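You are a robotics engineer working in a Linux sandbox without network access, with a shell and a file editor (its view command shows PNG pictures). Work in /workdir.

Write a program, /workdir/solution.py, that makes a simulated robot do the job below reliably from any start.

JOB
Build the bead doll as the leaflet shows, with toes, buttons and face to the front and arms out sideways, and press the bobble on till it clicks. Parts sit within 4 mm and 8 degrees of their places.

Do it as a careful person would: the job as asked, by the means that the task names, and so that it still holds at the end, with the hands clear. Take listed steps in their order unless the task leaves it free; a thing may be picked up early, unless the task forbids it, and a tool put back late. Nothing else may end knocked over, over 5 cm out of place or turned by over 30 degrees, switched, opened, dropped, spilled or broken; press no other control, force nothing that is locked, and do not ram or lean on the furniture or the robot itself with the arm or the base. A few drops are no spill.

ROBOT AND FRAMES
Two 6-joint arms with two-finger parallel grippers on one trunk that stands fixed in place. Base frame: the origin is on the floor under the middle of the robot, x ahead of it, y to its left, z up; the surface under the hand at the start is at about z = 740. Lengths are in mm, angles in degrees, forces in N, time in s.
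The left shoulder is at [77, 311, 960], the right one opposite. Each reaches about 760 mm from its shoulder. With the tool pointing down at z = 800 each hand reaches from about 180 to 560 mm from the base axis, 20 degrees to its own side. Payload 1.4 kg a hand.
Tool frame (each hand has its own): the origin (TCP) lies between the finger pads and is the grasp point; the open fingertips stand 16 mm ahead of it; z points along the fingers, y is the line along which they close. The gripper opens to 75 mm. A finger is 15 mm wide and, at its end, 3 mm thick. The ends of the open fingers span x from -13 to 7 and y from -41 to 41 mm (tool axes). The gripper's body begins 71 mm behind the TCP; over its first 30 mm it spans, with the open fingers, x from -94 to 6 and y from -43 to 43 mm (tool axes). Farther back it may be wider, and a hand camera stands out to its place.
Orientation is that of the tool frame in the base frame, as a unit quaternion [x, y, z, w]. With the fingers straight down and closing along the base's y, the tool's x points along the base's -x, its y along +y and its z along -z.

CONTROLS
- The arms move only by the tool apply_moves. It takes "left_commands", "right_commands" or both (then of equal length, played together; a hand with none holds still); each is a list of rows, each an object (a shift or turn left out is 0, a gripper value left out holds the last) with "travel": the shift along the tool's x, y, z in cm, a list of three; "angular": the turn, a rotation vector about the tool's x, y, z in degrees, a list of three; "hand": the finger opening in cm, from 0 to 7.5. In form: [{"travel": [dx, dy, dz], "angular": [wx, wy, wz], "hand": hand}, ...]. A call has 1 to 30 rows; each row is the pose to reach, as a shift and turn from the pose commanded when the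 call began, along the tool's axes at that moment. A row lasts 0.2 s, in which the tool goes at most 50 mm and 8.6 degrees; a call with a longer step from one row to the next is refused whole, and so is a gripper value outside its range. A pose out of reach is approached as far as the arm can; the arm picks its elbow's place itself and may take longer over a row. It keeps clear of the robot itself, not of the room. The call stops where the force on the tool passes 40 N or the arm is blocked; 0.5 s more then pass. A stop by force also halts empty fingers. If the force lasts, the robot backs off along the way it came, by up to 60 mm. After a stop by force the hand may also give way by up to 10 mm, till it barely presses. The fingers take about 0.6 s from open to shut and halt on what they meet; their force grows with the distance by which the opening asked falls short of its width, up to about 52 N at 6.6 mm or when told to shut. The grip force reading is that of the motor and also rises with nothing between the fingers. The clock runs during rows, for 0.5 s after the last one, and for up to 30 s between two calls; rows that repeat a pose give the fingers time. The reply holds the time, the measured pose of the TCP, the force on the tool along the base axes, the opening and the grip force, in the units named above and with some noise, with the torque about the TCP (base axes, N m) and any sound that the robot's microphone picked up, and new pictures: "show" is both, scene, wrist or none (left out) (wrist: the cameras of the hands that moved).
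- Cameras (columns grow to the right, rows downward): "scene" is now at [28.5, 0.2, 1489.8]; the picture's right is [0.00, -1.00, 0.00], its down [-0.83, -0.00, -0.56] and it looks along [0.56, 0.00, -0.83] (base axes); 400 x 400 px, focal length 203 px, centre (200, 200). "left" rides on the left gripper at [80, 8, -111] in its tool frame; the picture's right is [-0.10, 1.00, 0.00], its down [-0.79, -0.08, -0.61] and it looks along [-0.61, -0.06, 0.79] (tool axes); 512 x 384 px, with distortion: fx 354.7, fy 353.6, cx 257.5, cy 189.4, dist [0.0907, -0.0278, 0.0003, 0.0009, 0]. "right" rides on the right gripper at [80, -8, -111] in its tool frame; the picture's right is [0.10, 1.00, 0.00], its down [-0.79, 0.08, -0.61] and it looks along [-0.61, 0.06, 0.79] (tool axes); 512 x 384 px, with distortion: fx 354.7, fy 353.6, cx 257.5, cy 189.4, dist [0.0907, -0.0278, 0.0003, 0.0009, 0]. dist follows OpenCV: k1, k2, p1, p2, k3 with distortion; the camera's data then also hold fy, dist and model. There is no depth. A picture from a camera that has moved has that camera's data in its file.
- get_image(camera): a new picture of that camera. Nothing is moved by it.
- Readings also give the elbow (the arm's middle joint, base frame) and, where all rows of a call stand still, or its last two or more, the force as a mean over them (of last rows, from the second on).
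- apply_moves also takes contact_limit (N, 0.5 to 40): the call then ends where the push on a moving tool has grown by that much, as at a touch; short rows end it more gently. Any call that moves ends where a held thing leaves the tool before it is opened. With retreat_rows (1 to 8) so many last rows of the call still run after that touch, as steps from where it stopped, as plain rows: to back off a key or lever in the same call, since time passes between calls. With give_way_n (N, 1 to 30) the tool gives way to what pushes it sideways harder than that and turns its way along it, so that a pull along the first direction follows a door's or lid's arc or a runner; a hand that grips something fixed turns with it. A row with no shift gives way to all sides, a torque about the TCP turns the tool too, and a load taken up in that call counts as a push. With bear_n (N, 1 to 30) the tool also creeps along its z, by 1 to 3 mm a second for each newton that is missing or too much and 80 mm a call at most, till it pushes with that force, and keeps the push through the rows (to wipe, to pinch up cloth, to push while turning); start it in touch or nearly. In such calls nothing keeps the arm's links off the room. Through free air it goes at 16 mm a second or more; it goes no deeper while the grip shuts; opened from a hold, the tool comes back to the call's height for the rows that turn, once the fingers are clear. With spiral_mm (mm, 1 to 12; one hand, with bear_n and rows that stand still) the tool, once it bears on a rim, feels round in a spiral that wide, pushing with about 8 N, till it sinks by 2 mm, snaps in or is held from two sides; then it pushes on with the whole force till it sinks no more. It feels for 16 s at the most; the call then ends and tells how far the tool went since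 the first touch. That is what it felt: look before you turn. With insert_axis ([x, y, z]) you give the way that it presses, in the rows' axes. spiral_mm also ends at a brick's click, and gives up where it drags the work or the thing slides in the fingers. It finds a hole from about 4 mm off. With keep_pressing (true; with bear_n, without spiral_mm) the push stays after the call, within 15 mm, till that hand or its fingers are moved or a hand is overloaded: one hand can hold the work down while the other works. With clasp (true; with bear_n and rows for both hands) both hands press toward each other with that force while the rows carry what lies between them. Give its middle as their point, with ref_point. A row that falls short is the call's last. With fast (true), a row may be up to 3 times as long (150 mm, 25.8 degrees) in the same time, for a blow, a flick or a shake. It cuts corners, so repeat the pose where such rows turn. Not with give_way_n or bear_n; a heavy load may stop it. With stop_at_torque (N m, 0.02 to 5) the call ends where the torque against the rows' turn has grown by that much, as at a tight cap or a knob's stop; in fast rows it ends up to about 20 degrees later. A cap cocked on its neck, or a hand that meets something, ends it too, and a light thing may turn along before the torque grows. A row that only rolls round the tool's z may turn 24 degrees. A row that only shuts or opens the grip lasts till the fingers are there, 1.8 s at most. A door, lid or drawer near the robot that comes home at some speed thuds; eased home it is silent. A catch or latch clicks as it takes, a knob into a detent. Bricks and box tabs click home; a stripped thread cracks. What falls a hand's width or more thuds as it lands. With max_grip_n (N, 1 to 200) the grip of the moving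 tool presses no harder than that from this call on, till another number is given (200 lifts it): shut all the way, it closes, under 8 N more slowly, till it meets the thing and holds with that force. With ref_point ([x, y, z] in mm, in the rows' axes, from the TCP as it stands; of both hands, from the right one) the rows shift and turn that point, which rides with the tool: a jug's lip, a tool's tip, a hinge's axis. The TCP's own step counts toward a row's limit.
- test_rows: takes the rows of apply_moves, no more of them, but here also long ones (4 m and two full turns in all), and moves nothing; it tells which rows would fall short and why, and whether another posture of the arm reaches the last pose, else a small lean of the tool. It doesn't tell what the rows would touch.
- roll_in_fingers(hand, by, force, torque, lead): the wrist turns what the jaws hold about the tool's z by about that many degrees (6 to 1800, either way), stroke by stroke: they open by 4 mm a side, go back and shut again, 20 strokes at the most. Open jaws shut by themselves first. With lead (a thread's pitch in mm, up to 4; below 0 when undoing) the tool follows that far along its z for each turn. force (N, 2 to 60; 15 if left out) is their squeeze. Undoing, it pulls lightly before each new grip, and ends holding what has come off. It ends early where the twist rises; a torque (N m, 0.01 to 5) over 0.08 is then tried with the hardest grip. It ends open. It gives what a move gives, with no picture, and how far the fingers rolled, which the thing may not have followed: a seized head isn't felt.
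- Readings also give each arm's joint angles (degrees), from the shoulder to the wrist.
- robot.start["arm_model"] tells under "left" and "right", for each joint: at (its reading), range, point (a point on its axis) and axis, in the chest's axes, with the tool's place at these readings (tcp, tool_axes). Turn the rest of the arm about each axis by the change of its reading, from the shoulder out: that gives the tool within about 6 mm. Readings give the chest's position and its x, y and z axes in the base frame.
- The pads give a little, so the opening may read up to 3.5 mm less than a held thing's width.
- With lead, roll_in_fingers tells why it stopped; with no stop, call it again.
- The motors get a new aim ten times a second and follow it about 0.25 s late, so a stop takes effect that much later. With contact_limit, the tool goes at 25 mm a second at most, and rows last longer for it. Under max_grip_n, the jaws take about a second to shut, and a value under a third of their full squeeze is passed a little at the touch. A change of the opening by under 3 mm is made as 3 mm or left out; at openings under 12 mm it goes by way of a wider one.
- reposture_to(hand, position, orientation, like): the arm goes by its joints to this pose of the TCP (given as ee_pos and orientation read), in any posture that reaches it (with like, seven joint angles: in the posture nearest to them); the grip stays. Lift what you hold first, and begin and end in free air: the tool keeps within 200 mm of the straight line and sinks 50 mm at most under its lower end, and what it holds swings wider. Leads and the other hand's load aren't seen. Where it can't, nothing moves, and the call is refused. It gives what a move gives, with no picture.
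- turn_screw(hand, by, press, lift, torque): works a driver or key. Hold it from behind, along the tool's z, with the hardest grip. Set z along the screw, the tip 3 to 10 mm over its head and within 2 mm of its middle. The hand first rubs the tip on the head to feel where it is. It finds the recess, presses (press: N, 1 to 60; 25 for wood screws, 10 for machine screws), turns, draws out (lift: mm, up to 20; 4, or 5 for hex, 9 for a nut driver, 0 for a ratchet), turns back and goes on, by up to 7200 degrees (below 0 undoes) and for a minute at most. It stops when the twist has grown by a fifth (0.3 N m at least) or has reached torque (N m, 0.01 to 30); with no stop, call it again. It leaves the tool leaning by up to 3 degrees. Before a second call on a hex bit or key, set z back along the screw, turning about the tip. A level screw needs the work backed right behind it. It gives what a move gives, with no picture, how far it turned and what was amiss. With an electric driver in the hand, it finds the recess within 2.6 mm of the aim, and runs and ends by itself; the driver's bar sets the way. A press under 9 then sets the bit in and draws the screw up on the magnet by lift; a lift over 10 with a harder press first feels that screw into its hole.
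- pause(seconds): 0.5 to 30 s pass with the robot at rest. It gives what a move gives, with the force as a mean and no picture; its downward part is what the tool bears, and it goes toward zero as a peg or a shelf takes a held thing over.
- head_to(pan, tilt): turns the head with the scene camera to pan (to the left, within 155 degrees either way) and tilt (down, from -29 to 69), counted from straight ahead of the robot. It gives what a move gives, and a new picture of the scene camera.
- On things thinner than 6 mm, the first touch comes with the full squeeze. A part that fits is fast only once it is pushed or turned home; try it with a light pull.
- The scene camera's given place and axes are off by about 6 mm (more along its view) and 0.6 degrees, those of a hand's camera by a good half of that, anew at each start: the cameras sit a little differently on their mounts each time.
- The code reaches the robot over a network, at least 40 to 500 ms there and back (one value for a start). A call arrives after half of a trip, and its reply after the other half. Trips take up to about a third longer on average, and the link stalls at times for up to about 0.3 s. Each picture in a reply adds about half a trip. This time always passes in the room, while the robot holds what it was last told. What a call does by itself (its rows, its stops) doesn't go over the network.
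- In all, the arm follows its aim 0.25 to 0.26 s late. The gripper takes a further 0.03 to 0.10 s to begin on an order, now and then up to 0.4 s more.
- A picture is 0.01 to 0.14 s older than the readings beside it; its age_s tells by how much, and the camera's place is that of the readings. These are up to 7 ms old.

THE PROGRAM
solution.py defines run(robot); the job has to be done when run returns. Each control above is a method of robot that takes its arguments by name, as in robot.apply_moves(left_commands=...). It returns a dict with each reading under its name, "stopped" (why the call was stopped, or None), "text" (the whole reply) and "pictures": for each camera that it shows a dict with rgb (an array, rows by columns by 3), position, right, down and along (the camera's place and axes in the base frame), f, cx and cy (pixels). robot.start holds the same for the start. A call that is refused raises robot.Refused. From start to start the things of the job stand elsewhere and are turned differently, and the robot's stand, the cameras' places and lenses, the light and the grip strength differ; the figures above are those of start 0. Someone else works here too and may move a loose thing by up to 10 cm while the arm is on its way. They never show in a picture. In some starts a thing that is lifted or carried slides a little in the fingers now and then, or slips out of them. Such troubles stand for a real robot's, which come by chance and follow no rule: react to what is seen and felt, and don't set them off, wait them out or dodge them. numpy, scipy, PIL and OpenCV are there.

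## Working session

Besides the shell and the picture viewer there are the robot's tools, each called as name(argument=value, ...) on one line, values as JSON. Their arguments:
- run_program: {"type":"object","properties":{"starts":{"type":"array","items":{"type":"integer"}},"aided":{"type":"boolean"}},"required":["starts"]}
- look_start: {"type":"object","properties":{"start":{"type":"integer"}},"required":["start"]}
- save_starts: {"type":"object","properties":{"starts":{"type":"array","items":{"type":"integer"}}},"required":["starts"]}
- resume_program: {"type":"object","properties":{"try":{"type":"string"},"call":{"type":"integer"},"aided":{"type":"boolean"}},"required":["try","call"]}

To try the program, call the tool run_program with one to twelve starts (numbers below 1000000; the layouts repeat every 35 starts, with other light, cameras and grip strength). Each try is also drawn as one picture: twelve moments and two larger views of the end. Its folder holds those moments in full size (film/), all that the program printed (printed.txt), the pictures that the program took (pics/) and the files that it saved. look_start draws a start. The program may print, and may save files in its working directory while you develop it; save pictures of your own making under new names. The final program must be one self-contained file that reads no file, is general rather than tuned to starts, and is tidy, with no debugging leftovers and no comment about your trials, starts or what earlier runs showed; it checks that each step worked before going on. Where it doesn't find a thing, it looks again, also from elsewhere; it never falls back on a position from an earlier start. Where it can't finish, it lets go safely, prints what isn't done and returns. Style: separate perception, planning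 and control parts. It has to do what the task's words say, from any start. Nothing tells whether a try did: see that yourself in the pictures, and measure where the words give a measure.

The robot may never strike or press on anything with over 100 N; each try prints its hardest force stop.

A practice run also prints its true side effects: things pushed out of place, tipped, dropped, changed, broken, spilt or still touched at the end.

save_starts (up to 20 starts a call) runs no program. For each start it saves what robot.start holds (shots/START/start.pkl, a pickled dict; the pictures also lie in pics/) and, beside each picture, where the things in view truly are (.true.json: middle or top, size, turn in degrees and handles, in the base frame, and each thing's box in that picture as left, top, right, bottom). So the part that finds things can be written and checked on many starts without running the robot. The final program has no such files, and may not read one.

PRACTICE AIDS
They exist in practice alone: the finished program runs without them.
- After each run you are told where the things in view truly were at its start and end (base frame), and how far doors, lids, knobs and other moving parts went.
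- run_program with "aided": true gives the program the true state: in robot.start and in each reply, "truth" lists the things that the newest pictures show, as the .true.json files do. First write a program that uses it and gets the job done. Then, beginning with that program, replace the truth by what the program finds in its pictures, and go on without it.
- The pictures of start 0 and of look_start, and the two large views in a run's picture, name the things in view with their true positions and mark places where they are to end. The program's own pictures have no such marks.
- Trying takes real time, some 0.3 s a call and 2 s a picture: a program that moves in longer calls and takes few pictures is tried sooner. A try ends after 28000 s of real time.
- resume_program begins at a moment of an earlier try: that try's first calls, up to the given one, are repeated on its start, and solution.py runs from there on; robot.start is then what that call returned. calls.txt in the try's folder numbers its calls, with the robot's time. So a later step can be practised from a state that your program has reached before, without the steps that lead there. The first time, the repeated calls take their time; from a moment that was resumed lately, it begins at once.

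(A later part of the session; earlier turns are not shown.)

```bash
        loose = [(np.linalg.norm(other.place[:2, 3] - body.place[:2, 3]), other.slot.start, other) for other in self.world.bodies
                 if other is not body and other.kind in STEP_OF and not (other.mounted or other.misses or other.holder)
                 and (other.fallen or other.kind != "arm")]
        return min(loose)[2] if loose and min(loose)[0] < 110 else None

    def plan_aside(self, body, parking):
        """The move that puts a part down at a free place."""
        stops = [stop for stop in self.lay_bys(body)
                 if body.holder or np.linalg.norm(stop.place[:2, 3] - body.place[:2, 3]) > 60]
        return Journey(self.world, body, None if body.holder else self.departure(body), stops, parking).solve() if stops else None

    def plan(self, body, parking):
        """The next move of a part towards its seat: directly if that is easy, else by lay-bys or from hand to hand."""
        here, goals = self.departure(body), self.goals(body)
        own = [Stop(goal.place, 0.0, drop=goal.drop, peg=goal.peg) for goal in goals if here.shares_peg(goal)]
        if own:
            journey = Journey(self.world, body, None if body.holder else Stop(here.place, 0.0), own, parking)
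            if KINDS[body.kind].period == 360:
                journey.add([Stop(own[0].place @ upright((0, 0, 0), yaw), 0.0, peg=own[0].peg) for yaw in range(30, 360, 30)])
            move = journey.solve()
            if move or not body.holder:
                return move
        journey = Journey(self.world, body, None if body.holder else here, goals, parking)
        moves = [journey.solve()]
        if (not moves[0] or moves[0].cost > Journey.LEG + 2) and body.kind != "arm":
            journey.add(self.lay_bys(body))
            moves.append(journey.solve())
        if not moves[-1] or moves[-1].cost > 2 * Journey.LEG + 2:
            moves.append(Relay(journey).solve())
        return min(filter(None, moves), key=lambda move: move.cost, default=None)
E
cat > src/hands.py <<'E'
from doll import *
from scene import *
from control import *
# ---- begin
# ======================================================================================
# Control, part 2: both hands and their cameras, in the room as the filter knows it
# ======================================================================================
# Poses of the tool as x, y, z, heading and pitch: out of the way, and for pictures of the whole table.
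PARKING = {"left": (230, 470, 1030, 20, 10), "right": (230, -470, 1030, -20, 10)}
SURVEY = {"left": [(270, 400, 985, -80, -15), (420, 400, 985, -80, 0), (420, 80, 985, -80, 15), (370, 0, 985, -40, 15),
                   (420, 240, 985, 0, 15), (420, 160, 985, 40, 15), (420, 0, 1040, 80, -30), (420, 160, 1040, 100, -30),
                   (320, 240, 1040, 120, -30)],
          "right": [(420, -320, 985, 80, 15), (420, -80, 985, 80, 15), (270, 80, 985, 60, 15), (270, -160, 985, 20, 0),
                    (370, -160, 985, -20, 15)]}


class Hands:
    def __init__(self, robot):
        self.scene = Scene(robot.start)
        self.world = self.scene.world
        self.arms = {side: Arm(robot, side) for side in SIDES}
        self.parking = {side: self.fixed_posture(side, PARKING[side]) for side in SIDES}

    def fixed_posture(self, side, values):
        return self.arms[side].chain.solve(pose(values[:3], tool_axes(*values[3:])))[0]

    def stance(self):
        return {side: (arm.q, arm.opening) for side, arm in self.arms.items()}

    def sync(self):
        for side, (q, opening) in self.stance().items():
            self.world.move_arm(side, q, opening)

    def tool(self, side):
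        self.sync()
        return self.world.arms[side].tool()

    def posture(self, side, tool):
        self.sync()
        q, room = self.world.arms[side].posture(tool[None])
        if room[0] < 0:
            raise Trouble(f"a pose is out of the {side} arm's reach")
        return q[0]

    def look(self, side):
        sighting = self.scene.sighting(side, self.arms[side].picture(), self.stance())
        self.scene.take_in([sighting])
        return sighting

    def first_survey(self):
        """Pictures of the whole table from well above it, before anything is known of it."""
        shots = []
        for side in SIDES:
            self.arms[side].follow([self.parking[side]], opening=OPEN)
        for side, arm in self.arms.items():
            for values in SURVEY[side]:
                arm.follow([self.fixed_posture(side, values)])
                shots.append((side, arm.picture(), self.stance()))
                self.scene.learn_light(*shots[-1][:2])
            arm.follow([self.parking[side]])
        return [self.scene.sighting(*shot) for shot in shots]

    def travel(self, side, goal):
        """Go to a posture through free air, high up if that can be done, and say whether a way was found."""
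        self.sync()
        arm, load, space = self.arms[side], self.world.held_by(side), Space(self.world, side)
        for narrow, height in ((0.0, 210.0), (0.0, 0.0), (200.0, 0.0)):
            way = space.route(arm.q, goal, arm.opening, load, narrow, height)
            if way is not None:
                arm.follow(way, 25.0 if load else 40.0)
                self.sync()
                return True
        return False

    def go_to(self, side, tool):
        if not self.travel(side, self.posture(side, tool)):
            raise Trouble(f"there is no free way for the {side} arm")

    def draw_near(self, side, tool):
        """Go to a free place some way above a pose, and say whether there is one."""
        self.sync()
        back = unit(np.cross(Z, tool[:3, 1]))
        q, room = self.world.arms[side].posture(shifted(tool, np.array([85 * Z + 20 * back, 65 * Z + 55 * back])))
        free = (room > 3) & (Space(self.world, side).gaps(q, OPEN)[0] > 14)
        return free.any() and self.travel(side, q[free.argmax()])

    def park(self, side):
        arm = self.arms[side]
        if np.abs(arm.q - self.parking[side]).max() > 5 and not self.travel(side, self.parking[side]):
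            raise Trouble(f"the {side} arm cannot get out of the way")
        if arm.opening < OPEN - 5 and not self.world.held_by(side):
            arm.set_fingers(OPEN)

    def view(self, targets, side=None, **wishes):
        """Take a picture of some points from the best place that a given hand, or either free hand, gets to."""
        self.sync()
        options = []
        for option in [side] if side else [option for option in SIDES if not self.world.held_by(option)]:
            other_posture = self.arms[opposite(option)].q if side else self.parking[opposite(option)]
            options += viewpoints(self.world, option, other_posture, targets, **wishes)
        for _, option, goal in sorted(options, key=lambda entry: entry[0]):
            if not side:
                self.park(opposite(option))
            if self.travel(option, goal):
                if self.arms[option].opening < OPEN - 5:
                    self.arms[option].set_fingers(OPEN)
                return self.look(option)

    def settle(self, side, tool, point, across, upward, angle):
        """Bring the tool to a pose, judged by a point that rides with it."""
        worst = self.arms[side].settle(self.posture(side, tool), point, across, upward, angle)
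        self.sync()
        return worst

    def glide(self, side, tool, point, stride=12.0, across=1.0):
        """Go to a pose in short steps that keep a point on a straight line."""
        arm, start = self.arms[side], self.tool(side)
        ends = apply(np.array([start, tool]), point[None])[:, 0]
        swing = rotation_vector(tool[:3, :3] @ start[:3, :3].T)
        count = int(max(np.linalg.norm(ends[1] - ends[0]) / stride, np.linalg.norm(swing) / (0.7 * stride))) + 1
        for share in np.arange(1, count + 1) / count:
            middle = ends[0] + share * (ends[1] - ends[0])
            goal = self.posture(side, pose(middle, rotation(share * swing) @ start[:3, :3]) @ pose(-point))
            arm.step(goal, point, across / 2, 2.0, across / 2)
            if arm.settle(goal, point, across, 3.0, 1.2 * across, tries=3) > 1.7 and arm.settle(goal, point, 2 * across, 4.5, 2.4 * across, tries=2) > 1.1:
                raise Trouble(f"the {side} hand is held up")
        self.sync()

    def widest(self, side, tools, width, without=(), most=9.0):
        """The opening round a width that leaves the fingers as much room outside as inside, at all these poses."""
        space, postures = Space(self.world, side, without), np.array([self.posture(side, tool) for tool in tools])
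        for margin in np.arange(most, 2.0, -1.0):
            if space.gaps(postures, min(OPEN, width + 2 * margin), reach=10.0)[0].min() > 0.6 * margin:
                break
        return float(np.clip(width + 2 * margin, 12.5, OPEN))

    def way_out(self, side, body, tool, width):
        """The direction in which open fingers best leave a part, and after how far they are clear of it."""
        self.sync()
        space, cloud = Space(self.world, side, [body]), cKDTree(apply(self.world.pose_of(body), skin_points(body.kind)))
        distances, options = np.arange(3.0, 100.0, 4.0), []
        for out, handicap in ((Z, 0), (unit(np.cross(Z, tool[:3, 1])), 14), (-tool[:3, 2], 10)):
            tools = shifted(tool, distances[:, None] * out)
            shut, opened = ((cloud.query(apply(tools, hand[:, :3]), distance_upper_bound=45)[0] - hand[:, 3]).min(1)
                            for hand in (hand_balls(side, 0), hand_balls(side, width + 9)))
            clear = distances[shut < 0].max(initial=0) + 2
            used = distances < clear + HOVER
            q, room = self.world.arms[side].posture(tools[used])
            gap = min(np.min(space.gaps(q, width + 4, reach=10.0)), opened[used].min(), room.min(), 3.0)
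            options.append((clear + handicap - 20 * gap, out, clear))
        return min(options, key=lambda option: option[0])[1:]
E
cat > src/job.py <<'E'
from hands import *
# ---- begin
# ======================================================================================
# The job
# ======================================================================================
class Builder:
    GRIP_FORCE, FULL_GRIP, PRESS_FORCE = 30.0, 200.0, 27.0
    MOST_MOVES, MOST_TROUBLES, MOST_SEARCHES = 160, 12, 3

    def __init__(self, robot):
        self.hands = Hands(robot)
        self.scene, self.world, self.arms = self.hands.scene, self.hands.world, self.hands.arms
        self.doll = self.attempt = None
        self.exits, self.searches = {}, 0

    def note(self, *words):
        pass

    # ---------------------------------------------------------------- looking
    def survey(self):
        sightings = self.hands.first_survey()
        self.scene.calibrate(sightings)
        self.scene.take_stock(sightings)
        if self.scene.wanted():
            self.scene.take_stock(sightings, self.scene.wanted())
        self.hands.sync()
        if self.scene.wanted():
            self.search([], everywhere=True)
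        if not self.world.of_kind("plinth"):
            raise Trouble("the plinth was not found")
        self.doll = Doll(self.world)

    def search(self, spots, everywhere):
        """Look for the missing parts round some spots, and then, if asked, all over the table."""
        self.note("search", None, self.scene.wanted(), spots)
        grid = [np.array([x, y, TABLE + 20]) for x in (270, 430, 590) for y in (-200, -40, 120, 280, 420)] * everywhere
        grid.sort(key=lambda spot: np.linalg.norm(spot - (spots or [(430, 100, TABLE)])[0]))
        sightings = []
        for spot, near in [(spot, near) for spot in spots for near in (220.0, 300.0)] + [(spot, 260.0) for spot in grid]:
            for _ in range(2):
                across = spot - sightings[-1].camera[:3, 3] if sightings else None
                sighting = self.hands.view(spot[None], near=near, across=across)
                sightings = sightings[-5:] + [sighting] * bool(sighting)
            wanted = self.scene.wanted()
            haunts = {kind: self.doll.haunts(kind) for kind in wanted} if self.doll else {}
            for body in self.scene.take_stock(sightings, wanted, haunts):
                self.note("found", body)
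                if self.doll:
                    self.doll.adopt(body)
            self.hands.sync()
            if not self.scene.wanted():
                return

    def find(self, body, everywhere=True):
        """Look for a part that is not where it was."""
        body.misses, body.mounted, before = max(body.misses, 1), False, body.place
        self.search([apply(before, middle_of(body.kind)[None])[0]], everywhere)
        if body is not self.doll.plinth:
            self.doll.adopt(body)
        elif body.misses or np.linalg.norm(body.place[:2, 3] - before[:2, 3]) < 1e-3:
            body.mounted = True
        else:
            self.doll.follow_plinth(before)

    def examine(self, body):
        """Look at a part from new sides until it is sure where it stands and which way it faces."""
        body.examined, around = True, turn(Z, np.arange(0.0, 360.0, 30.0))[:, :, 0]
        for _ in range(4):
            if body.misses > 1 or (body.faced and body.confirmed):
                return
            middle = apply(body.place, middle_of(body.kind)[None])
            offsets = np.reshape(body.seen_from, (-1, 3)) - middle
            known = (np.exp(3 * unit(offsets) @ around.T) / np.linalg.norm(offsets, axis=1)[:, None] ** 2).sum(0)
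            self.hands.view(middle, facing=around[known.argmin()])

    def inspect(self, bodies):
        """See from the doll's front that some of its parts are where they were left; look for those that are not."""
        unseen = set(bodies)
        for angle in (0, 50, -50):
            targets = np.array([apply(body.place, middle_of(body.kind)[None])[0] for body in unseen])
            sighting = self.hands.view(targets, facing=turn(Z, angle) @ self.doll.front, near=150.0 + np.ptp(targets[:, 2]))
            unseen = {body for body in unseen if not (sighting and body in sighting.fits and body.faced)}
            if not unseen:
                break
        for body in bodies:
            self.note("checked", body, body not in unseen)
        return unseen

    def check_load(self, body, slip=1.0):
        """See where a carried part now sits in the fingers."""
        self.feel_load(body)
        self.doll.carried(body, slip)
        sighting = self.hands.look(body.holder)
        for wider in (3.0, 7.0):
            if body not in sighting.fits and body.misses:
                self.doll.carried(body, wider)
                self.scene.take_in([sighting])
        return sighting

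    def feel_load(self, body):
        if self.arms[body.holder].opening < max(1.2, 0.4 * body.width - 2):
            self.doll.dropped(body)
            raise Trouble(f"the {body.kind} has slipped out of the fingers")

    # ---------------------------------------------------------------- taking a part
    def fetch(self, body, grasp):
        """Close a hand on a part, where it stands or where the other hand holds it."""
        hands, side, arm = self.hands, grasp.side, self.arms[grasp.side]

        def target(distance=0.0):
            hands.sync()
            return shifted(self.world.pose_of(body) @ grasp.grip, out * distance)

        def recheck(shift, angle, sure=True):
            sighting = hands.look(side)
            step = step_between(planned, target())
            if sure and body not in sighting.fits and not (body.mounted or body.holder):
                body.misses += 1
            if (body.misses and not body.holder) or np.linalg.norm(step[:3]) > shift or np.linalg.norm(step[3:]) > angle:
                raise Trouble(f"the {body.kind} is not as it was")

        planned = self.world.pose_of(body) @ grasp.grip
        self.attempt, body.misses = (body, side, planned), 0
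        if body.holder:
            out, clear = -planned[:3, 2], Relay.STAND_OFF - HOVER
            arm.set_fingers(min(OPEN, grasp.width + Relay.SLACK))
            hands.go_to(side, target(Relay.STAND_OFF))
        else:
            hands.park(opposite(side))
            out, clear = hands.way_out(side, body, planned, grasp.width)
            if hands.draw_near(side, target(clear + HOVER)):
                recheck(12, 14, False)
            arm.set_fingers(hands.widest(side, [target(), target(clear / 2)], grasp.width, [body]))
            hands.go_to(side, target(clear + HOVER))
        self.exits[side] = target(clear + HOVER)
        for distance in (min(clear + 4, 24) if body.holder else clear + 4, 0):
            recheck(12, 14, distance > 0)
            hands.glide(side, target(distance), PAD, across=1.5)
        hands.settle(side, target(), PAD, 1.0, 1.0, 1.5)
        recheck(12, 14, False)
        hands.settle(side, target(), PAD, 0.8, 0.8, 1.2)
        self.note("before closing", body)
        opening = arm.opening
        arm.set_fingers(0, self.GRIP_FORCE)
        hands.sync()
        if not -4.5 < arm.opening - grasp.width < 2.5:
            arm.set_fingers(opening)
            self.world.loosen([body], spread_of(3, 0.5, 2, 8))
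            raise Trouble(f"the fingers did not close round the {body.kind}")
        del self.exits[side]
        body.lay = self.world.pose_of(body)[:3, :3]
        self.doll.grasped(body, side, apply(grasp.grip, PAD[None])[0], grasp.width)
        hands.look(side)
        self.note("closed", body)

    def lift(self, body):
        """Take a held part straight up off the table or off its peg."""
        hands, side, stop = self.hands, body.holder, self.doll.departure(body)
        body.aloft = not stop.peg
        hands.glide(side, shifted(hands.tool(side), Z * stop.rise), body.place[:3, 3], across=1.0 if stop.peg else 3.0)
        body.aloft = True
        self.check_load(body)
        self.note("lifted", body)

    def hand_over(self, body, move):
        hands, giver = self.hands, body.holder
        self.attempt = body, giver, move.place @ move.grasp.grip
        hands.park(opposite(giver))
        hands.go_to(giver, move.place @ inverse(body.place))
        self.check_load(body)
        self.fetch(body, move.taker)
        self.exits[giver] = hands.tool(giver) @ pose(-Z * Relay.STAND_OFF)
        self.arms[giver].set_fingers(min(OPEN, move.grasp.width + Relay.SLACK))
        self.back_out(giver)
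        hands.park(giver)
        self.check_load(body)
        self.note("handed over", body)

    # ---------------------------------------------------------------- leaving a part
    def deliver(self, body, move):
        """Bring a held part to a stop, and let it go there."""
        hands, side = self.hands, body.holder
        support, tip = move.stop.peg or (None, 0.0)
        relative = inverse(support.place) @ move.place if support else move.place
        mouth = MOUTHS.get(body.kind, 0.0)

        def tool_at(height):
            seat = support.place @ relative @ pose(Z * height) if support else shifted(relative, Z * height)
            return seat @ inverse(body.place)

        def hole():
            return apply(body.place, mouth * Z[None])[0]

        self.attempt, self.arms[side].heard = (body, side, tool_at(0)), ""
        if body.aloft:
            hands.park(opposite(side))
            hands.go_to(side, tool_at(move.stop.rise))
            self.check_load(body)
            self.note("hover", body)
            if support:
                self.thread(body, support, tip - mouth, tool_at, hole)
        body.aloft = False
        try:
            hands.glide(side, tool_at(move.drop + 2.5), hole())
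            self.check_load(body, 0.5)
            hands.settle(side, tool_at(move.drop + (1.8 if support else 1.0)), hole(), 1.0, 1.6 if support else 1.0, 1.2)
        except Trouble:
            self.note("held up", body)
            if not body.holder or not (support and self.doll.departure(body).shares_peg(move.stop)):
                raise
        self.note("lowered", body)
        if body.kind == "bobble" and support:
            self.press(body)
        self.release(body, support, relative)

    def thread(self, body, support, tip, tool_at, hole):
        """Put a part's hole over the tip of a peg, with the free hand's camera watching from the side."""
        hands, side = self.hands, body.holder

        def watch():
            sightings = [self.check_load(body, 0.4)] + [hands.look(opposite(side)) for _ in range(bool(watched))]
            return any(part in sighting.fits for sighting in sightings for part in self.doll.parts)

        point = apply(tool_at(tip), hole()[None])[0]
        watched = hands.view(point + np.outer([-12, 0, 12], Z), opposite(side), across=point - self.world.arms[side].camera()[:3, 3])
        if self.doll.plinth.misses > 1 and not (watched and support in watched.fits):
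            raise Trouble("the plinth is not where it was")
        body.aloft = False
        hands.glide(side, tool_at(tip + 5), hole(), across=1.5)
        for attempt in range(6):
            hands.settle(side, tool_at(tip + 3.5), hole(), 1.0, 1.5, 1.2)
            if not watch():
                self.doll.plinth.misses += 2
                raise Trouble("the plinth is not where it was")
            feeler = np.r_[turn(Z, 120.0 * attempt)[:2, 0], 0] * (attempt > 1) * 1.6
            hands.settle(side, shifted(tool_at(tip + 2), feeler), hole(), 0.7, 1.5, 1.0)
            self.note("aligned", body)
            try:
                hands.glide(side, shifted(tool_at(max(tip - 9, 2.5)), feeler), hole(), stride=4.0)
            except Trouble:
                self.feel_load(body)
            if watched:
                self.doll.carried(body, 0.5)
                hands.look(opposite(side))
            else:
                self.check_load(body, 0.5)
            offset = (inverse(tool_at(tip) @ body.place) @ self.world.pose_of(body))[:3, 3]
            self.note("entered", body, offset)
            if offset[2] < -4.5 and np.hypot(*offset[:2]) < 4:
                return hands.park(opposite(side))
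            self.doll.rocked()
            hands.glide(side, shifted(hands.tool(side), Z * (4 - offset[2])), hole(), across=2.0)
        raise Trouble(f"the {body.kind} does not go onto its peg")

    def press(self, body):
        """Push the bobble home."""
        arm = self.arms[body.holder]
        if "snap" not in arm.heard:
            arm.set_fingers(0, self.FULL_GRIP)
            arm.press(body.place[:3, 3], self.PRESS_FORCE, "snap")
            self.hands.sync()
        self.doll.clicked = "snap" in arm.heard
        self.note("pressed", body, arm.heard)

    def release(self, body, support, relative):
        hands, side, arm = self.hands, body.holder, self.arms[body.holder]
        tool = hands.tool(side)
        out, clear = hands.way_out(side, body, tool, body.width)
        self.exits[side] = shifted(tool, out * (clear + HOVER))
        opening = hands.widest(side, [tool, shifted(tool, out * clear / 2)], body.width)
        self.doll.released(body, support, relative)
        arm.set_fingers(opening, self.GRIP_FORCE)
        self.back_out(side)
        arm.set_fingers(hands.widest(side, [hands.tool(side)], arm.opening, most=25.0))
        seen = body in hands.look(side).fits
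        self.note("released", body)
        if not support:
            body.misses, body.examined, body.seen_from = body.misses + (not seen), False, body.seen_from[-2:]
        elif (not seen or body.kind in ("head", "wig", "bobble")) and self.inspect([body]) and body.misses:
            self.find(body)

    def back_out(self, side):
        """Draw an empty hand away from the parts, along the way that it came or that was chosen for it."""
        hands, goal = self.hands, self.exits.pop(side)
        tool = hands.tool(side)
        way = goal[:3, 3] - tool[:3, 3]
        length = np.linalg.norm(way)
        if length > HOVER:
            hands.glide(side, shifted(tool, way * (length - HOVER + 3) / length), PAD, across=1.5)
        hands.glide(side, shifted(tool, way), PAD, stride=25.0, across=3.0)

    # ---------------------------------------------------------------- the steps
    def set_aside(self, body):
        """Put a part down at a free place on the table."""
        for _ in range(2 - bool(body.holder)):
            if body.holder and not body.aloft:
                self.lift(body)
            move = self.doll.plan_aside(body, self.hands.parking)
            self.note("plan", body, move)
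            if move is None:
                raise Trouble(f"there is no way to put the {body.kind} aside")
            if body.holder:
                self.deliver(body, move)
            else:
                self.fetch(body, move.grasp)

    def advance(self, bodies):
        """Make the next move with one of the parts of a step."""
        body = bodies[0]
        if not body.holder and not body.mounted:
            if body.misses:
                return self.find(body)
            if not body.examined:
                return self.examine(body)
            if self.doll.burden(body):
                return self.set_aside(self.doll.burden(body))
        body.corrections += body.mounted
        move = self.doll.plan(body, self.hands.parking)
        self.note("plan", body, move)
        if body.holder and not body.aloft and not (move and move.stop and self.doll.departure(body).shares_peg(move.stop)):
            self.lift(body)
        elif move and not body.holder:
            self.fetch(body, move.grasp)
        elif move:
            (self.hand_over if move.taker else self.deliver)(body, move)
        elif not body.mounted:
            self.attempt, body.examined = (body, None, np.eye(4)), False
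            obstacle = body if body.holder else self.doll.neighbour(body)
            if obstacle:
                self.set_aside(obstacle)
            raise Trouble(f"no way was found to move the {body.kind}")

    def recover(self):
        """After trouble: get the empty hands clear, and note what was lost."""
        self.hands.sync()
        for side in list(self.exits):
            self.back_out(side)
        for body in filter(None, map(self.world.held_by, SIDES)):
            self.feel_load(body)

    def tend_strays(self, kind):
        """Deal with what is in the way of the next step: a wrong part in a hand, or things that have been moved."""
        held = [body for body in self.world.bodies if body.holder]
        if held and held[0].kind != kind:
            self.set_aside(held[0])
        elif self.doll.plinth.misses > 1 and (not held or held[0].aloft):
            self.find(self.doll.plinth)
            self.doll.plinth.misses = 0
        elif not held:
            for body in self.world.bodies:
                if body.misses > 1 and not body.mounted and body.kind != kind and not body.sought:
                    body.sought = True
                    self.find(body, everywhere=False)

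    def build(self):
        """Work until every part sits in its place, or until trying again is of no use."""
        approved = None
        for _ in range(self.MOST_MOVES):
            try:
                self.recover()
                self.tend_strays(self.doll.next_kind()[0])
                kind, bodies = self.doll.next_kind()
                self.note("next", None, kind)
                if kind in ("bobble", None) and approved != [kind]:
                    approved = [kind]
                    self.inspect([part for part in self.doll.parts if part.kind in ("shoe", "bodice", "arm")])
                    self.inspect([part for part in self.doll.parts if part.kind in ("head", "wig", "hat", "bobble")])
                elif kind is None:
                    return
                elif bodies and not (bodies[0].misses and not bodies[0].holder and not bodies[0].mounted):
                    self.advance(bodies)
                elif self.searches == self.MOST_SEARCHES:
                    return print(f"The {kind} cannot be found.")
                else:
                    self.find(bodies[0]) if bodies else self.search([], everywhere=True)
                    self.searches = (self.searches + 1) * (kind in self.scene.wanted())
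            except Trouble as trouble:
                self.note("trouble", None, trouble)
                if self.attempt:
                    body, *grasp = self.attempt
                    body.troubles.append(grasp)
                    if len(body.troubles) > self.MOST_TROUBLES:
                        return print(f"Giving up: {trouble}.")

    def finish(self):
        """Put down what is still held, and take both hands out of the way."""
        for side in SIDES:
            for action in (self.recover, lambda: self.world.held_by(side) and self.set_aside(self.world.held_by(side)),
                           lambda: self.hands.park(side)):
                try:
                    action()
                except Trouble as trouble:
                    print(f"While tidying up: {trouble}.")


def run(robot):
    builder = Builder(robot)
    try:
        builder.survey()
        builder.build()
    except Trouble as trouble:
        print(f"Stopped: {trouble}.")
    builder.finish()
    undone = builder.doll.undone() if builder.doll else list(STEP_OF)
    print(f"Not done: {', '.join(undone)}." if undone else "The doll is built and the bobble has clicked.")
E
python - <<'E'
s=open('src/world.py').read()
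s=s.replace("        self.width, self.troubles, self.corrections = 0.0, [], 0\n","        self.width, self.lay, self.troubles, self.corrections = 0.0, np.eye(3), [], 0\n")
s=s.replace("self.faced, self.examined = self.kind not in MARKED, False","self.faced, self.examined, self.sought = self.kind not in MARKED, False, False")
open('src/world.py','w').write(s)
s=open('src/control.py').read()
s=s.replace("""    SUBSETS =""","""    # Torque of each joint, in N m, for a degree by which the command leads it.
    STIFFNESS = np.array([1.4, 1.4, 1.4, 0.175, 0.175, 0.175])
    SUBSETS =""")
s=s.replace("self.drag, self.boost = self.DRAG.copy(), np.zeros((2, 6))","self.drag, self.boost, self.heard = self.DRAG.copy(), np.zeros((2, 6)), \"\"")
s=s.replace('''one after the other, and return the sounds that were heard."""''','''one after the other, and note the sounds that are heard."""''')
s=s.replace('''        heard = ""\n''','').replace('''            heard += " ".join(str(value) for key, value in reply.items() if "sound" in key)\n''','''            self.heard += str(reply.get("heard") or "")\n''').replace("        return heard\n\n    def resync","\n    def resync")
s=s.replace("        return self.send([*rows, self.slack","        self.send([*rows, self.slack").replace("        heard = self.follow(","        self.follow(").replace("        return heard\n","").replace("        return self.twitch(change)","        self.twitch(change)").replace("        return self.send([self.aim] * 3","        self.send([self.aim] * 3")
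s=s.replace("    def set_fingers(",'''    def press(self, point, most, sound):
        """Push a point that rides with the tool straight down, harder and harder, until that sound is heard.
        Each joint is led by just the torque that the push needs, for the soft wrist would otherwise swing aside."""
        start, trim = self.chain.pose(self.q), np.zeros(6)
        first = apply(start, point[None])[0]
        for force in np.arange(0.0, most, 1.5):
            moved = apply(self.chain.pose(self.q), point[None])[0] - first
            if sound in self.heard or np.hypot(*moved[:2]) > 6 or moved[2] < -14:
                break
            slope, goal = self.chain.jacobian(self.q, first + moved), self.chain.solve(shifted(start, Z * moved[2]))[0]
            trim += 0.7 * (goal - self.q)
            sinking = np.linalg.solve(slope, np.r_[-Z, 0, 0, 0])
            command = self.lead(goal[None], sinking[None])[0] - force * np.degrees(slope[2]) / 1000 / self.STIFFNESS + trim
            self.send([*np.linspace(self.aim, command, 4)[1:], command, command])
        self.send(np.linspace(self.aim, self.slack(self.q), 8)[1:])

    def set_fingers(''')
open('src/control.py','w').write(s)

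s=open('src/scene.py').read()
s=s.replace('''    def __init__(self, kind, fallen, place, sightings):
        self.kind, self.fallen, self.place, self.score, self.views = kind, fallen, place, 0.0, 0
        spread, solids = in_own_axes(place, resting_spread(kind, fallen, 4)), plain(kind)
''','''    def __init__(self, kind, fallen, place, sightings, spread=None):
        self.kind, self.fallen, self.place, self.score, self.views = kind, fallen, place, 0.0, 0
        self.spread = resting_spread(kind, fallen, 4) if spread is None else spread
        spread, solids = in_own_axes(place, self.spread), plain(kind)
''')
s=s.replace("    def search(self, wanted, sightings, tumbled=()):\n        \"\"\"The best finds, so many of each kind at most, no two at one place.\"\"\"","    def search(self, wanted, sightings, tumbled=(), haunts=None):\n        \"\"\"The best finds, so many of each kind at most, no two at one place. Haunts are poses on pegs to try as well.\"\"\"")
s=s.replace("""        finds = []
        for _, kind, fallen""","""        finds = [Find(kind, False, place, sightings[-2:][::order], spread_of(1, 3, 3, 12)) for order in (1, -1)
                 for kind, places in (haunts or {}).items() for place in places
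                 if all(body.misses or np.linalg.norm(body.place[:3, 3] - place[:3, 3]) * 0 + np.linalg.norm(body.place[:2, 3] - place[:2, 3]) > 8
                        for body in self.world.of_kind(kind))]
        for _, kind, fallen""".replace("np.linalg.norm(body.place[:3, 3] - place[:3, 3]) * 0 + ",""))
s=s.replace("def take_stock(self, sightings, tumbled=()):","def take_stock(self, sightings, tumbled=(), haunts=None):")
s=s.replace('("arm", *tumbled)):','("arm", *tumbled), haunts):')
s=s.replace("            spread = resting_spread(find.kind, find.fallen, 3)\n","")
s=s.replace("self.world.put(body, find.place, spread)\n                body.forget()","self.world.put(body, find.place, find.spread)\n                body.forget()").replace("body = self.world.add(find.kind, find.place, spread)\n            body.fallen","body = self.world.add(find.kind, find.place, find.spread)\n            body.fallen")
s=s.replace("if body.kind in MARKED and not (body.faced and body.mounted)]","if body.kind in MARKED and not body.holder\n                  and not (body.faced and body.mounted and body.kind in (\"plinth\", \"skirt\"))]")
s=s.replace("            if not body.faced or rivals[0]:","            if not body.faced or votes[best] > votes[[-1, 0, 1]].max() + 2:")
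open('src/scene.py','w').write(s)
E
python - <<'E'
s=open('/workdir/w/fake.py').read()
a=s.index("class Fake(Builder)")
s=s[:a].replace("def __init__(s,W): s.fits={b:None for b in W.bodies}","def __init__(s,W,side): s.fits={b:None for b in W.bodies}; s.camera=W.arms[side].camera()").replace("return S(s.world)","return S(s.world,side)")+'''
def press(s,*a): s.heard+='snap'
control.Arm.press=press
oldf=Builder.fetch
class Fake(Builder):
    def fetch(s,body,grasp): Fake.width=grasp.width; return oldf(s,body,grasp)
    def note(s,word,body=None,*more):
        if word=='plan' and more[0]:
            m=more[0]; g=m.grasp
            if body.holder and (body.aloft): Fake.log.append(f"{body.kind[:4]}:{g.side[0].upper()}{'l'*int(g.width<9)}"+(f"={m.taker.side[0].upper()}{'l'*int(m.taker.width<9)}({m.cost:.0f})" if m.taker else '' if m.stop.peg else '*'))
        elif word=='plan': Fake.log.append(body.kind+':NONE')
        elif word=='trouble': Fake.log.append('!'+str(more[0]))
        if VERB: print(word,body and body.kind,more if word!='plan' else '')
VERB=False
def make(n):
    W,park=setup(n); R=Rob(); R.start=pickle.load(open(f'/workdir/shots/{n}/start.pkl','rb')); B=Fake(R)
    B.world=B.hands.world=B.scene.world=W
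    for o in SIDES: B.arms[o].q=B.arms[o].aim=B.hands.parking[o].copy()
    for b in W.bodies: b.examined=True
    B.hands.sync(); B.doll=Doll(W); B.MOST_TROUBLES=2; B.MOST_SEARCHES=0; return B
if __name__=='__main__':
  for n in map(int,sys.argv[1:]):
    B=make(n); t0=time.time(); Fake.log=[]
    B.build(); B.finish()
    print(n,f't{time.time()-t0:.0f} looks {B.hands.looks}',' '.join(l for l in Fake.log if len(l.split(':')[-1])>1 or l[:3]=='arm'),B.doll.undone(),flush=True)
'''
open('/workdir/w/fake.py','w').write(s)
E
export OMP_NUM_THREADS=1 OPENBLAS_NUM_THREADS=1; (python w/fake.py 4 8 2>&1 | tail -20) & python w/fake.py 3 9 2>&1 | tail -20; wait
```

```text
Traceback (most recent call last):
  File "/workdir/w/fake.py", line 51, in <module>
    B.build(); B.finish()
    ~~~~~~~^^
  File "/workdir/src/job.py", line 371, in build
    self.advance(bodies)
    ~~~~~~~~~~~~^^^^^^^^
  File "/workdir/src/job.py", line 318, in advance
    move = self.doll.plan(body, self.hands.parking)
  File "/workdir/src/doll.py", line 222, in plan
    journey.add(self.lay_bys(body))
                ~~~~~~~~~~~~^^^^^^
  File "/workdir/src/doll.py", line 182, in lay_bys
    ways = [(np.eye(4), 0.0)] + [(way, 2.0) for way in attitudes(body.kind)[1:] if 70 < tilt_of(way) < 110] * body.fallen
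                                ~~~~~~~~~~~~~~~~~~~~~~~~~~~~~~~~~~~~~~~~~~~~~~~~~~~~~~~~~~~~~~~~~~~~~~~~~~~~^~~~~~~~~~~~~
TypeError: can't multiply sequence by non-int of type 'numpy.bool'
Traceback (most recent call last):
  File "/workdir/w/fake.py", line 51, in <module>
    B.build(); B.finish()
    ~~~~~~~^^
  File "/workdir/src/job.py", line 371, in build
    self.advance(bodies)
    ~~~~~~~~~~~~^^^^^^^^
  File "/workdir/src/job.py", line 318, in advance
    move = self.doll.plan(body, self.hands.parking)
  File "/workdir/src/doll.py", line 222, in plan
    journey.add(self.lay_bys(body))
                ~~~~~~~~~~~~^^^^^^
  File "/workdir/src/doll.py", line 182, in lay_bys
    ways = [(np.eye(4), 0.0)] + [(way, 2.0) for way in attitudes(body.kind)[1:] if 70 < tilt_of(way) < 110] * body.fallen
                                ~~~~~~~~~~~~~~~~~~~~~~~~~~~~~~~~~~~~~~~~~~~~~~~~~~~~~~~~~~~~~~~~~~~~~~~~~~~~^~~~~~~~~~~~~
TypeError: can't multiply sequence by non-int of type 'numpy.bool'
```

```bash
cd /workdir; ls; ls src w; wc -l src/*.py; cat w/plan.py; cat w/fake.py; cat w/dev.py
```

```text
pics
runs
shots
solution.py
src
start0
w
src:
__pycache__
control.py
doll.py
geometry.py
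hands.py
job.py
planning.py
scene.py
shapes.py
vision.py
world.py

w:
V.pkl
V2.pkl
__pycache__
a.png
armlay.py
b.png
base.py
body.npz
body.py
body2.py
boot.py
cand.py
col.py
colstats.pkl
crops.py
crops2.py
dev.py
drag.py
drag2.py
ds.py
fake.py
fing.pkl
fing.py
fing2.py
kerr.py
kerr2.py
kin.py
lay.py
lay2.py
lg.sh
maps.py
par.json
plan.py
plan2.py
q.py
scenes0.png
scenes1.png
scenes2.png
shape.py
sheet.py
sol_survey.py
src_v1
st.py
survey.py
tr.py
truth.py
vis.py
votes.py
xarm.py
zoom.py
zs.py
   167 src/control.py
   226 src/doll.py
   171 src/geometry.py
   151 src/hands.py
   405 src/job.py
   430 src/planning.py
   351 src/scene.py
   220 src/shapes.py
   224 src/vision.py
   246 src/world.py
  2591 total
import sys; sys.path.insert(0,'/workdir/w')
from tr import *
from doll import *
import glob
def setup(n):
    runs=[r for r in glob.glob('/workdir/runs/01[23]_start*') if int(r.split('start')[1])%35==n]
    L=load(runs[0].split('/')[-1])[2] if runs else things(n)
    W=World(pickle.load(open(f'/workdir/shots/{n}/start.pkl','rb')))
    for t in L:
        k,T=true_pose(t)
        if k=='arm' and T is None:
            T=upright((*t['centre'][:2],TABLE+max(0,t['centre'][2]-748)),t['yaw']+70)@attitudes('arm')[1]
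        if T is not None: b=W.add(k,T,spread_of(1,1,1,1)); b.faced=True; b.fallen=tilt_of(T)>20
    if not W.of_kind('rest'):
        a=[b for b in W.of_kind('arm') if not b.fallen][0]; W.add('rest',upright([*(a.place@pose((-26,0,0)))[:2,3],TABLE],yaw_of(a.place)),spread_of(1,1,1,1))
    park={o:W.arms[o].posture(pose([230,470*(1 if o=='left' else -1),1030],tool_axes(20*(1 if o=='left' else -1),10))[None])[0][0] for o in SIDES}
    for o in SIDES: W.move_arm(o,park[o],75)
    return W,park
def hp(T): return f"h{bearing(-T[:3,0]*np.cos(0)+0*T[:3,2]) if False else wrap(bearing(T[:3,1])-90):.0f}p{np.degrees(np.arctan2(-T[2,0],-T[2,2])):.0f}"
if __name__=='__main__':
  for n in map(int,sys.argv[1:]):
    W,park=setup(n); D=Doll(W); out=[]; t0=time.time(); legs=0
    for step in STEPS:
        for b in W.of_kind(step.kind):
            o=[]
            for i in range(5):
                m=D.plan(b,D.goals(step,b),park)
                if m is None: o.append('NONE'); b.place=D.goals(step,b)[0].place; break
                o.append(f"{m.side[0].upper()}{hp(b.place@m.grip)}>{hp(m.place@m.grip)}"+(f"d{m.drop:.0f}" if m.drop else '')+(f"({m.cost:.0f})" if i==0 else '')); legs+=1
                b.place=m.place; b.fallen=tilt_of(b.place)>25
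                if m.stop.peg and m.stop.peg[0].kind!='rest': break
            b.mounted=True
            if len(sys.argv)<4 or len(o)>2 or 'NONE' in o or m.cost>7: out.append(step.kind+':'+','.join(o))
    print(n,f't{time.time()-t0:.0f} legs {legs}',' '.join(out),flush=True)
"""Dry run of the job logic: perfect arms, no pictures."""
import sys; sys.path.insert(0,'/workdir/w')
from plan import setup,hp
from job import *
import hands as H, control, time, traceback, pickle
class Rob:
    class Refused(Exception): pass
def send(s,postures,opening=None,**o):
    s.calls=getattr(s,'calls',0)+1
    if opening is not None:
        s.opening=opening
        if opening==0: s.opening=Fake.width-1
    return ''
def follow(s,way,stride=40.,opening=None,**o):
    s.q=s.aim=np.array(way[-1]); return send(s,way,opening)
def resync(s): s.aim=s.q.copy()
control.Arm.resynchronise=resync; control.Arm.send=send; control.Arm.follow=follow
class S:
    def __init__(s,W,side): s.fits={b:None for b in W.bodies}; s.camera=W.arms[side].camera()
def look(s,side,*a,**k): s.sync(); s.looks=getattr(s,'looks',0)+1; return S(s.world,side)
H.Hands.look=look
oldv=H.Hands.view
def view(s,*a,**k):
    r=oldv(s,*a,**k)
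    if r is None: Fake.log.append('noview')
    return r
H.Hands.view=view

def press(s,*a): s.heard+='snap'
control.Arm.press=press
oldf=Builder.fetch
class Fake(Builder):
    def fetch(s,body,grasp): Fake.width=grasp.width; return oldf(s,body,grasp)
    def note(s,word,body=None,*more):
        if word=='plan' and more[0]:
            m=more[0]; g=m.grasp
            if body.holder and (body.aloft): Fake.log.append(f"{body.kind[:4]}:{g.side[0].upper()}{'l'*int(g.width<9)}"+(f"={m.taker.side[0].upper()}{'l'*int(m.taker.width<9)}({m.cost:.0f})" if m.taker else '' if m.stop.peg else '*'))
        elif word=='plan': Fake.log.append(body.kind+':NONE')
        elif word=='trouble': Fake.log.append('!'+str(more[0]))
        if VERB: print(word,body and body.kind,more if word!='plan' else '')
VERB=False
def make(n):
    W,park=setup(n); R=Rob(); R.start=pickle.load(open(f'/workdir/shots/{n}/start.pkl','rb')); B=Fake(R)
    B.world=B.hands.world=B.scene.world=W
    for o in SIDES: B.arms[o].q=B.arms[o].aim=B.hands.parking[o].copy()
    for b in W.bodies: b.examined=True
    B.hands.sync(); B.doll=Doll(W); B.MOST_TROUBLES=2; B.MOST_SEARCHES=0; return B
if __name__=='__main__':
  for n in map(int,sys.argv[1:]):
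    B=make(n); t0=time.time(); Fake.log=[]
    B.build(); B.finish()
    print(n,f't{time.time()-t0:.0f} looks {B.hands.looks}',' '.join(l for l in Fake.log if len(l.split(':')[-1])>1 or l[:3]=='arm'),B.doll.undone(),flush=True)
import sys; sys.path.insert(0,'/workdir/w'); sys.path.insert(0,'/workdir/src')
import os,pickle,time,traceback,json,resource
from job import *
import hands as H
from tr import true_pose
from zoom import zoom
np.set_printoptions(precision=1,suppress=True,linewidth=220)
class Proxy:
    def __init__(s,robot): s.robot=robot; s.start=robot.start; s.Refused=robot.Refused; s.n=0; s.truth=robot.start.get('truth'); s.pics=0; s.last=robot.start; s.log=open('log.txt','w',buffering=1); s.calls=open('moves.txt','w',buffering=1)
    def __getattr__(s,name):
        def call(**kw):
            s.n+=1
            r=getattr(s.robot,name)(**kw); s.last=r
            if r.get('pictures'): s.pics+=len(r['pictures']); s.truth=r.get('truth') or s.truth
            side='left' if 'left_commands' in kw or kw.get('hand')=='left' else 'right'
            print(s.n,name,side,len(kw.get(side+'_commands',[])),{k:v for k,v in kw.items() if 'commands' not in k},r.get(side+'_ee_pos'),r.get(side+'_force'),r.get(side+'_width'),r.get(side+'_finger_force'),r.get('stopped'),{k:v for k,v in r.items() if k not in s.start},file=s.calls)
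            return r
        return call
R=None
def say(*a): print(f'[{R.n}]',*a,file=R.log)
class P(pickle.Pickler):
    def persistent_id(s,o): return 'robot' if o is R else None
class U(pickle.Unpickler):
    def persistent_load(s,i): return R
def hp(T): return f"h{wrap(bearing(T[:3,1])-90):.0f}p{np.degrees(np.arctan2(-T[2,0],-T[2,2])):.0f}"
def truth_of(kind,near):
    c=[(np.linalg.norm(np.array(t['centre'])-near),i,t) for i,t in enumerate(R.truth or []) if true_pose(t)[0]==kind]
    return min(c)[2] if c else None
class Dev(Builder):
    focus=None
    def note(s,word,body=None,*more):
        W=s.world; s.hands.sync(); out=''
        if body is not None:
            s.focus=body; T=W.pose_of(body); t=truth_of(body.kind,T[:3,3]); out=f"{body.kind} est {T[:3,3]} y{yaw_of(T):.1f} t{tilt_of(T):.1f}{'' if body.faced else ' unfaced'}"
            if t:
                TT=true_pose(t)[1]; out+=f" | true {TT[:3,3] if TT is not None else t['centre']} y{t['yaw']:.0f} t{t['tilt']}"
                if s.doll:
                    p=truth_of('plinth',T[:3,3])
                    if p and word in('hover','aligned','lowered','released','checked'): out+=f" | plinth est {s.doll.plinth.place[:2,3]} y{yaw_of(s.doll.plinth.place):.1f} true {p['centre'][:2]} y{p['yaw']:.0f} t{p['tilt']}"
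            if body.holder: out+=f" | w{s.arms[body.holder].opening:.1f} inhand {body.place[:3,3]}"
        if word=='plan' and more[0]:
            m=more[0]; out+=f" | {m.side} {hp(T@m.grip)}>{hp(m.place@m.grip)} cost {m.cost:.1f} drop {m.drop} to {m.place[:3,3]}"; more=()
        say(word,out,*more)
    def mount(s,step):
        with open(f'state_{R.n}_{step.kind}.pkl','wb') as f: P(f).dump(s)
        say('=====',step.kind,f'cpu {time.process_time():.0f} wall {time.time()-T0:.0f} pics {R.pics} mem {resource.getrusage(0).ru_maxrss//1024}')
        if step.kind==CFG.get('stop'): raise SystemExit
        return super().mount(step)
B=None
old=H.Hands.look
def look(s,side,*a,**k):
    S=old(s,side,*a,**k); b=B.focus
    if b is not None and b.place is not None:
        z=zoom(S,apply(s.world.pose_of(b),middle_of(b.kind)[None])[0],55,330)
        if z is not None:
            cv2.putText(z,f"{R.n} {side[0]} {b.kind} "+(f"{S.fits[b].quality:.2f}" if b in S.fits else 'X'),(3,14),0,.5,(255,255,0)); os.makedirs('z',exist_ok=True); cv2.imwrite(f'z/{R.n:04d}.png',z[...,::-1])
    say('   look',side,' '.join(f"{o.kind[:4]}{S.fits[o].quality:.2f}".replace('0.','.') for o in S.fits),'MISS '+' '.join(o.kind for o in s.world.bodies if o.misses) if any(o.misses for o in s.world.bodies) else '')
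    return S
H.Hands.look=look
def run(robot,cfg):
    global R,B,CFG,T0
    R=Proxy(robot); CFG=cfg; T0=time.time()
    try:
        if cfg.get('state'):
            B=U(open(cfg['state'],'rb')).load(); R.n=int(cfg['state'].split('state_')[1].split('_')[0])
        else:
            say('cpus',os.cpu_count(),len(os.sched_getaffinity(0))); B=Dev(R); B.survey()
        if cfg.get('do'): cfg['do'](B)
        else:
            for step in STEPS: B.mount(step)
    except SystemExit: pass
    except Exception: say(traceback.format_exc()); print(traceback.format_exc()[-300:])
    say(f'END cpu {time.process_time():.0f} wall {time.time()-T0:.0f} pics {R.pics}')
import control
oldt=control.Arm.twitch
TW=open('twitch.txt','w',buffering=1) if 'runs' in os.getcwd() else None
def twitch(s,change,*a,**k):
    q=s.q.copy(); d=s.drag+s.boost+s.LOAD_DRAG*np.abs(s.chain.load(q)); r=oldt(s,change,*a,**k)
    if TW: print(R.n,SIDES.index(s.side),*np.r_[q,change,s.q-q,d.ravel()].round(3),file=TW)
    return r
control.Arm.twitch=twitch
```

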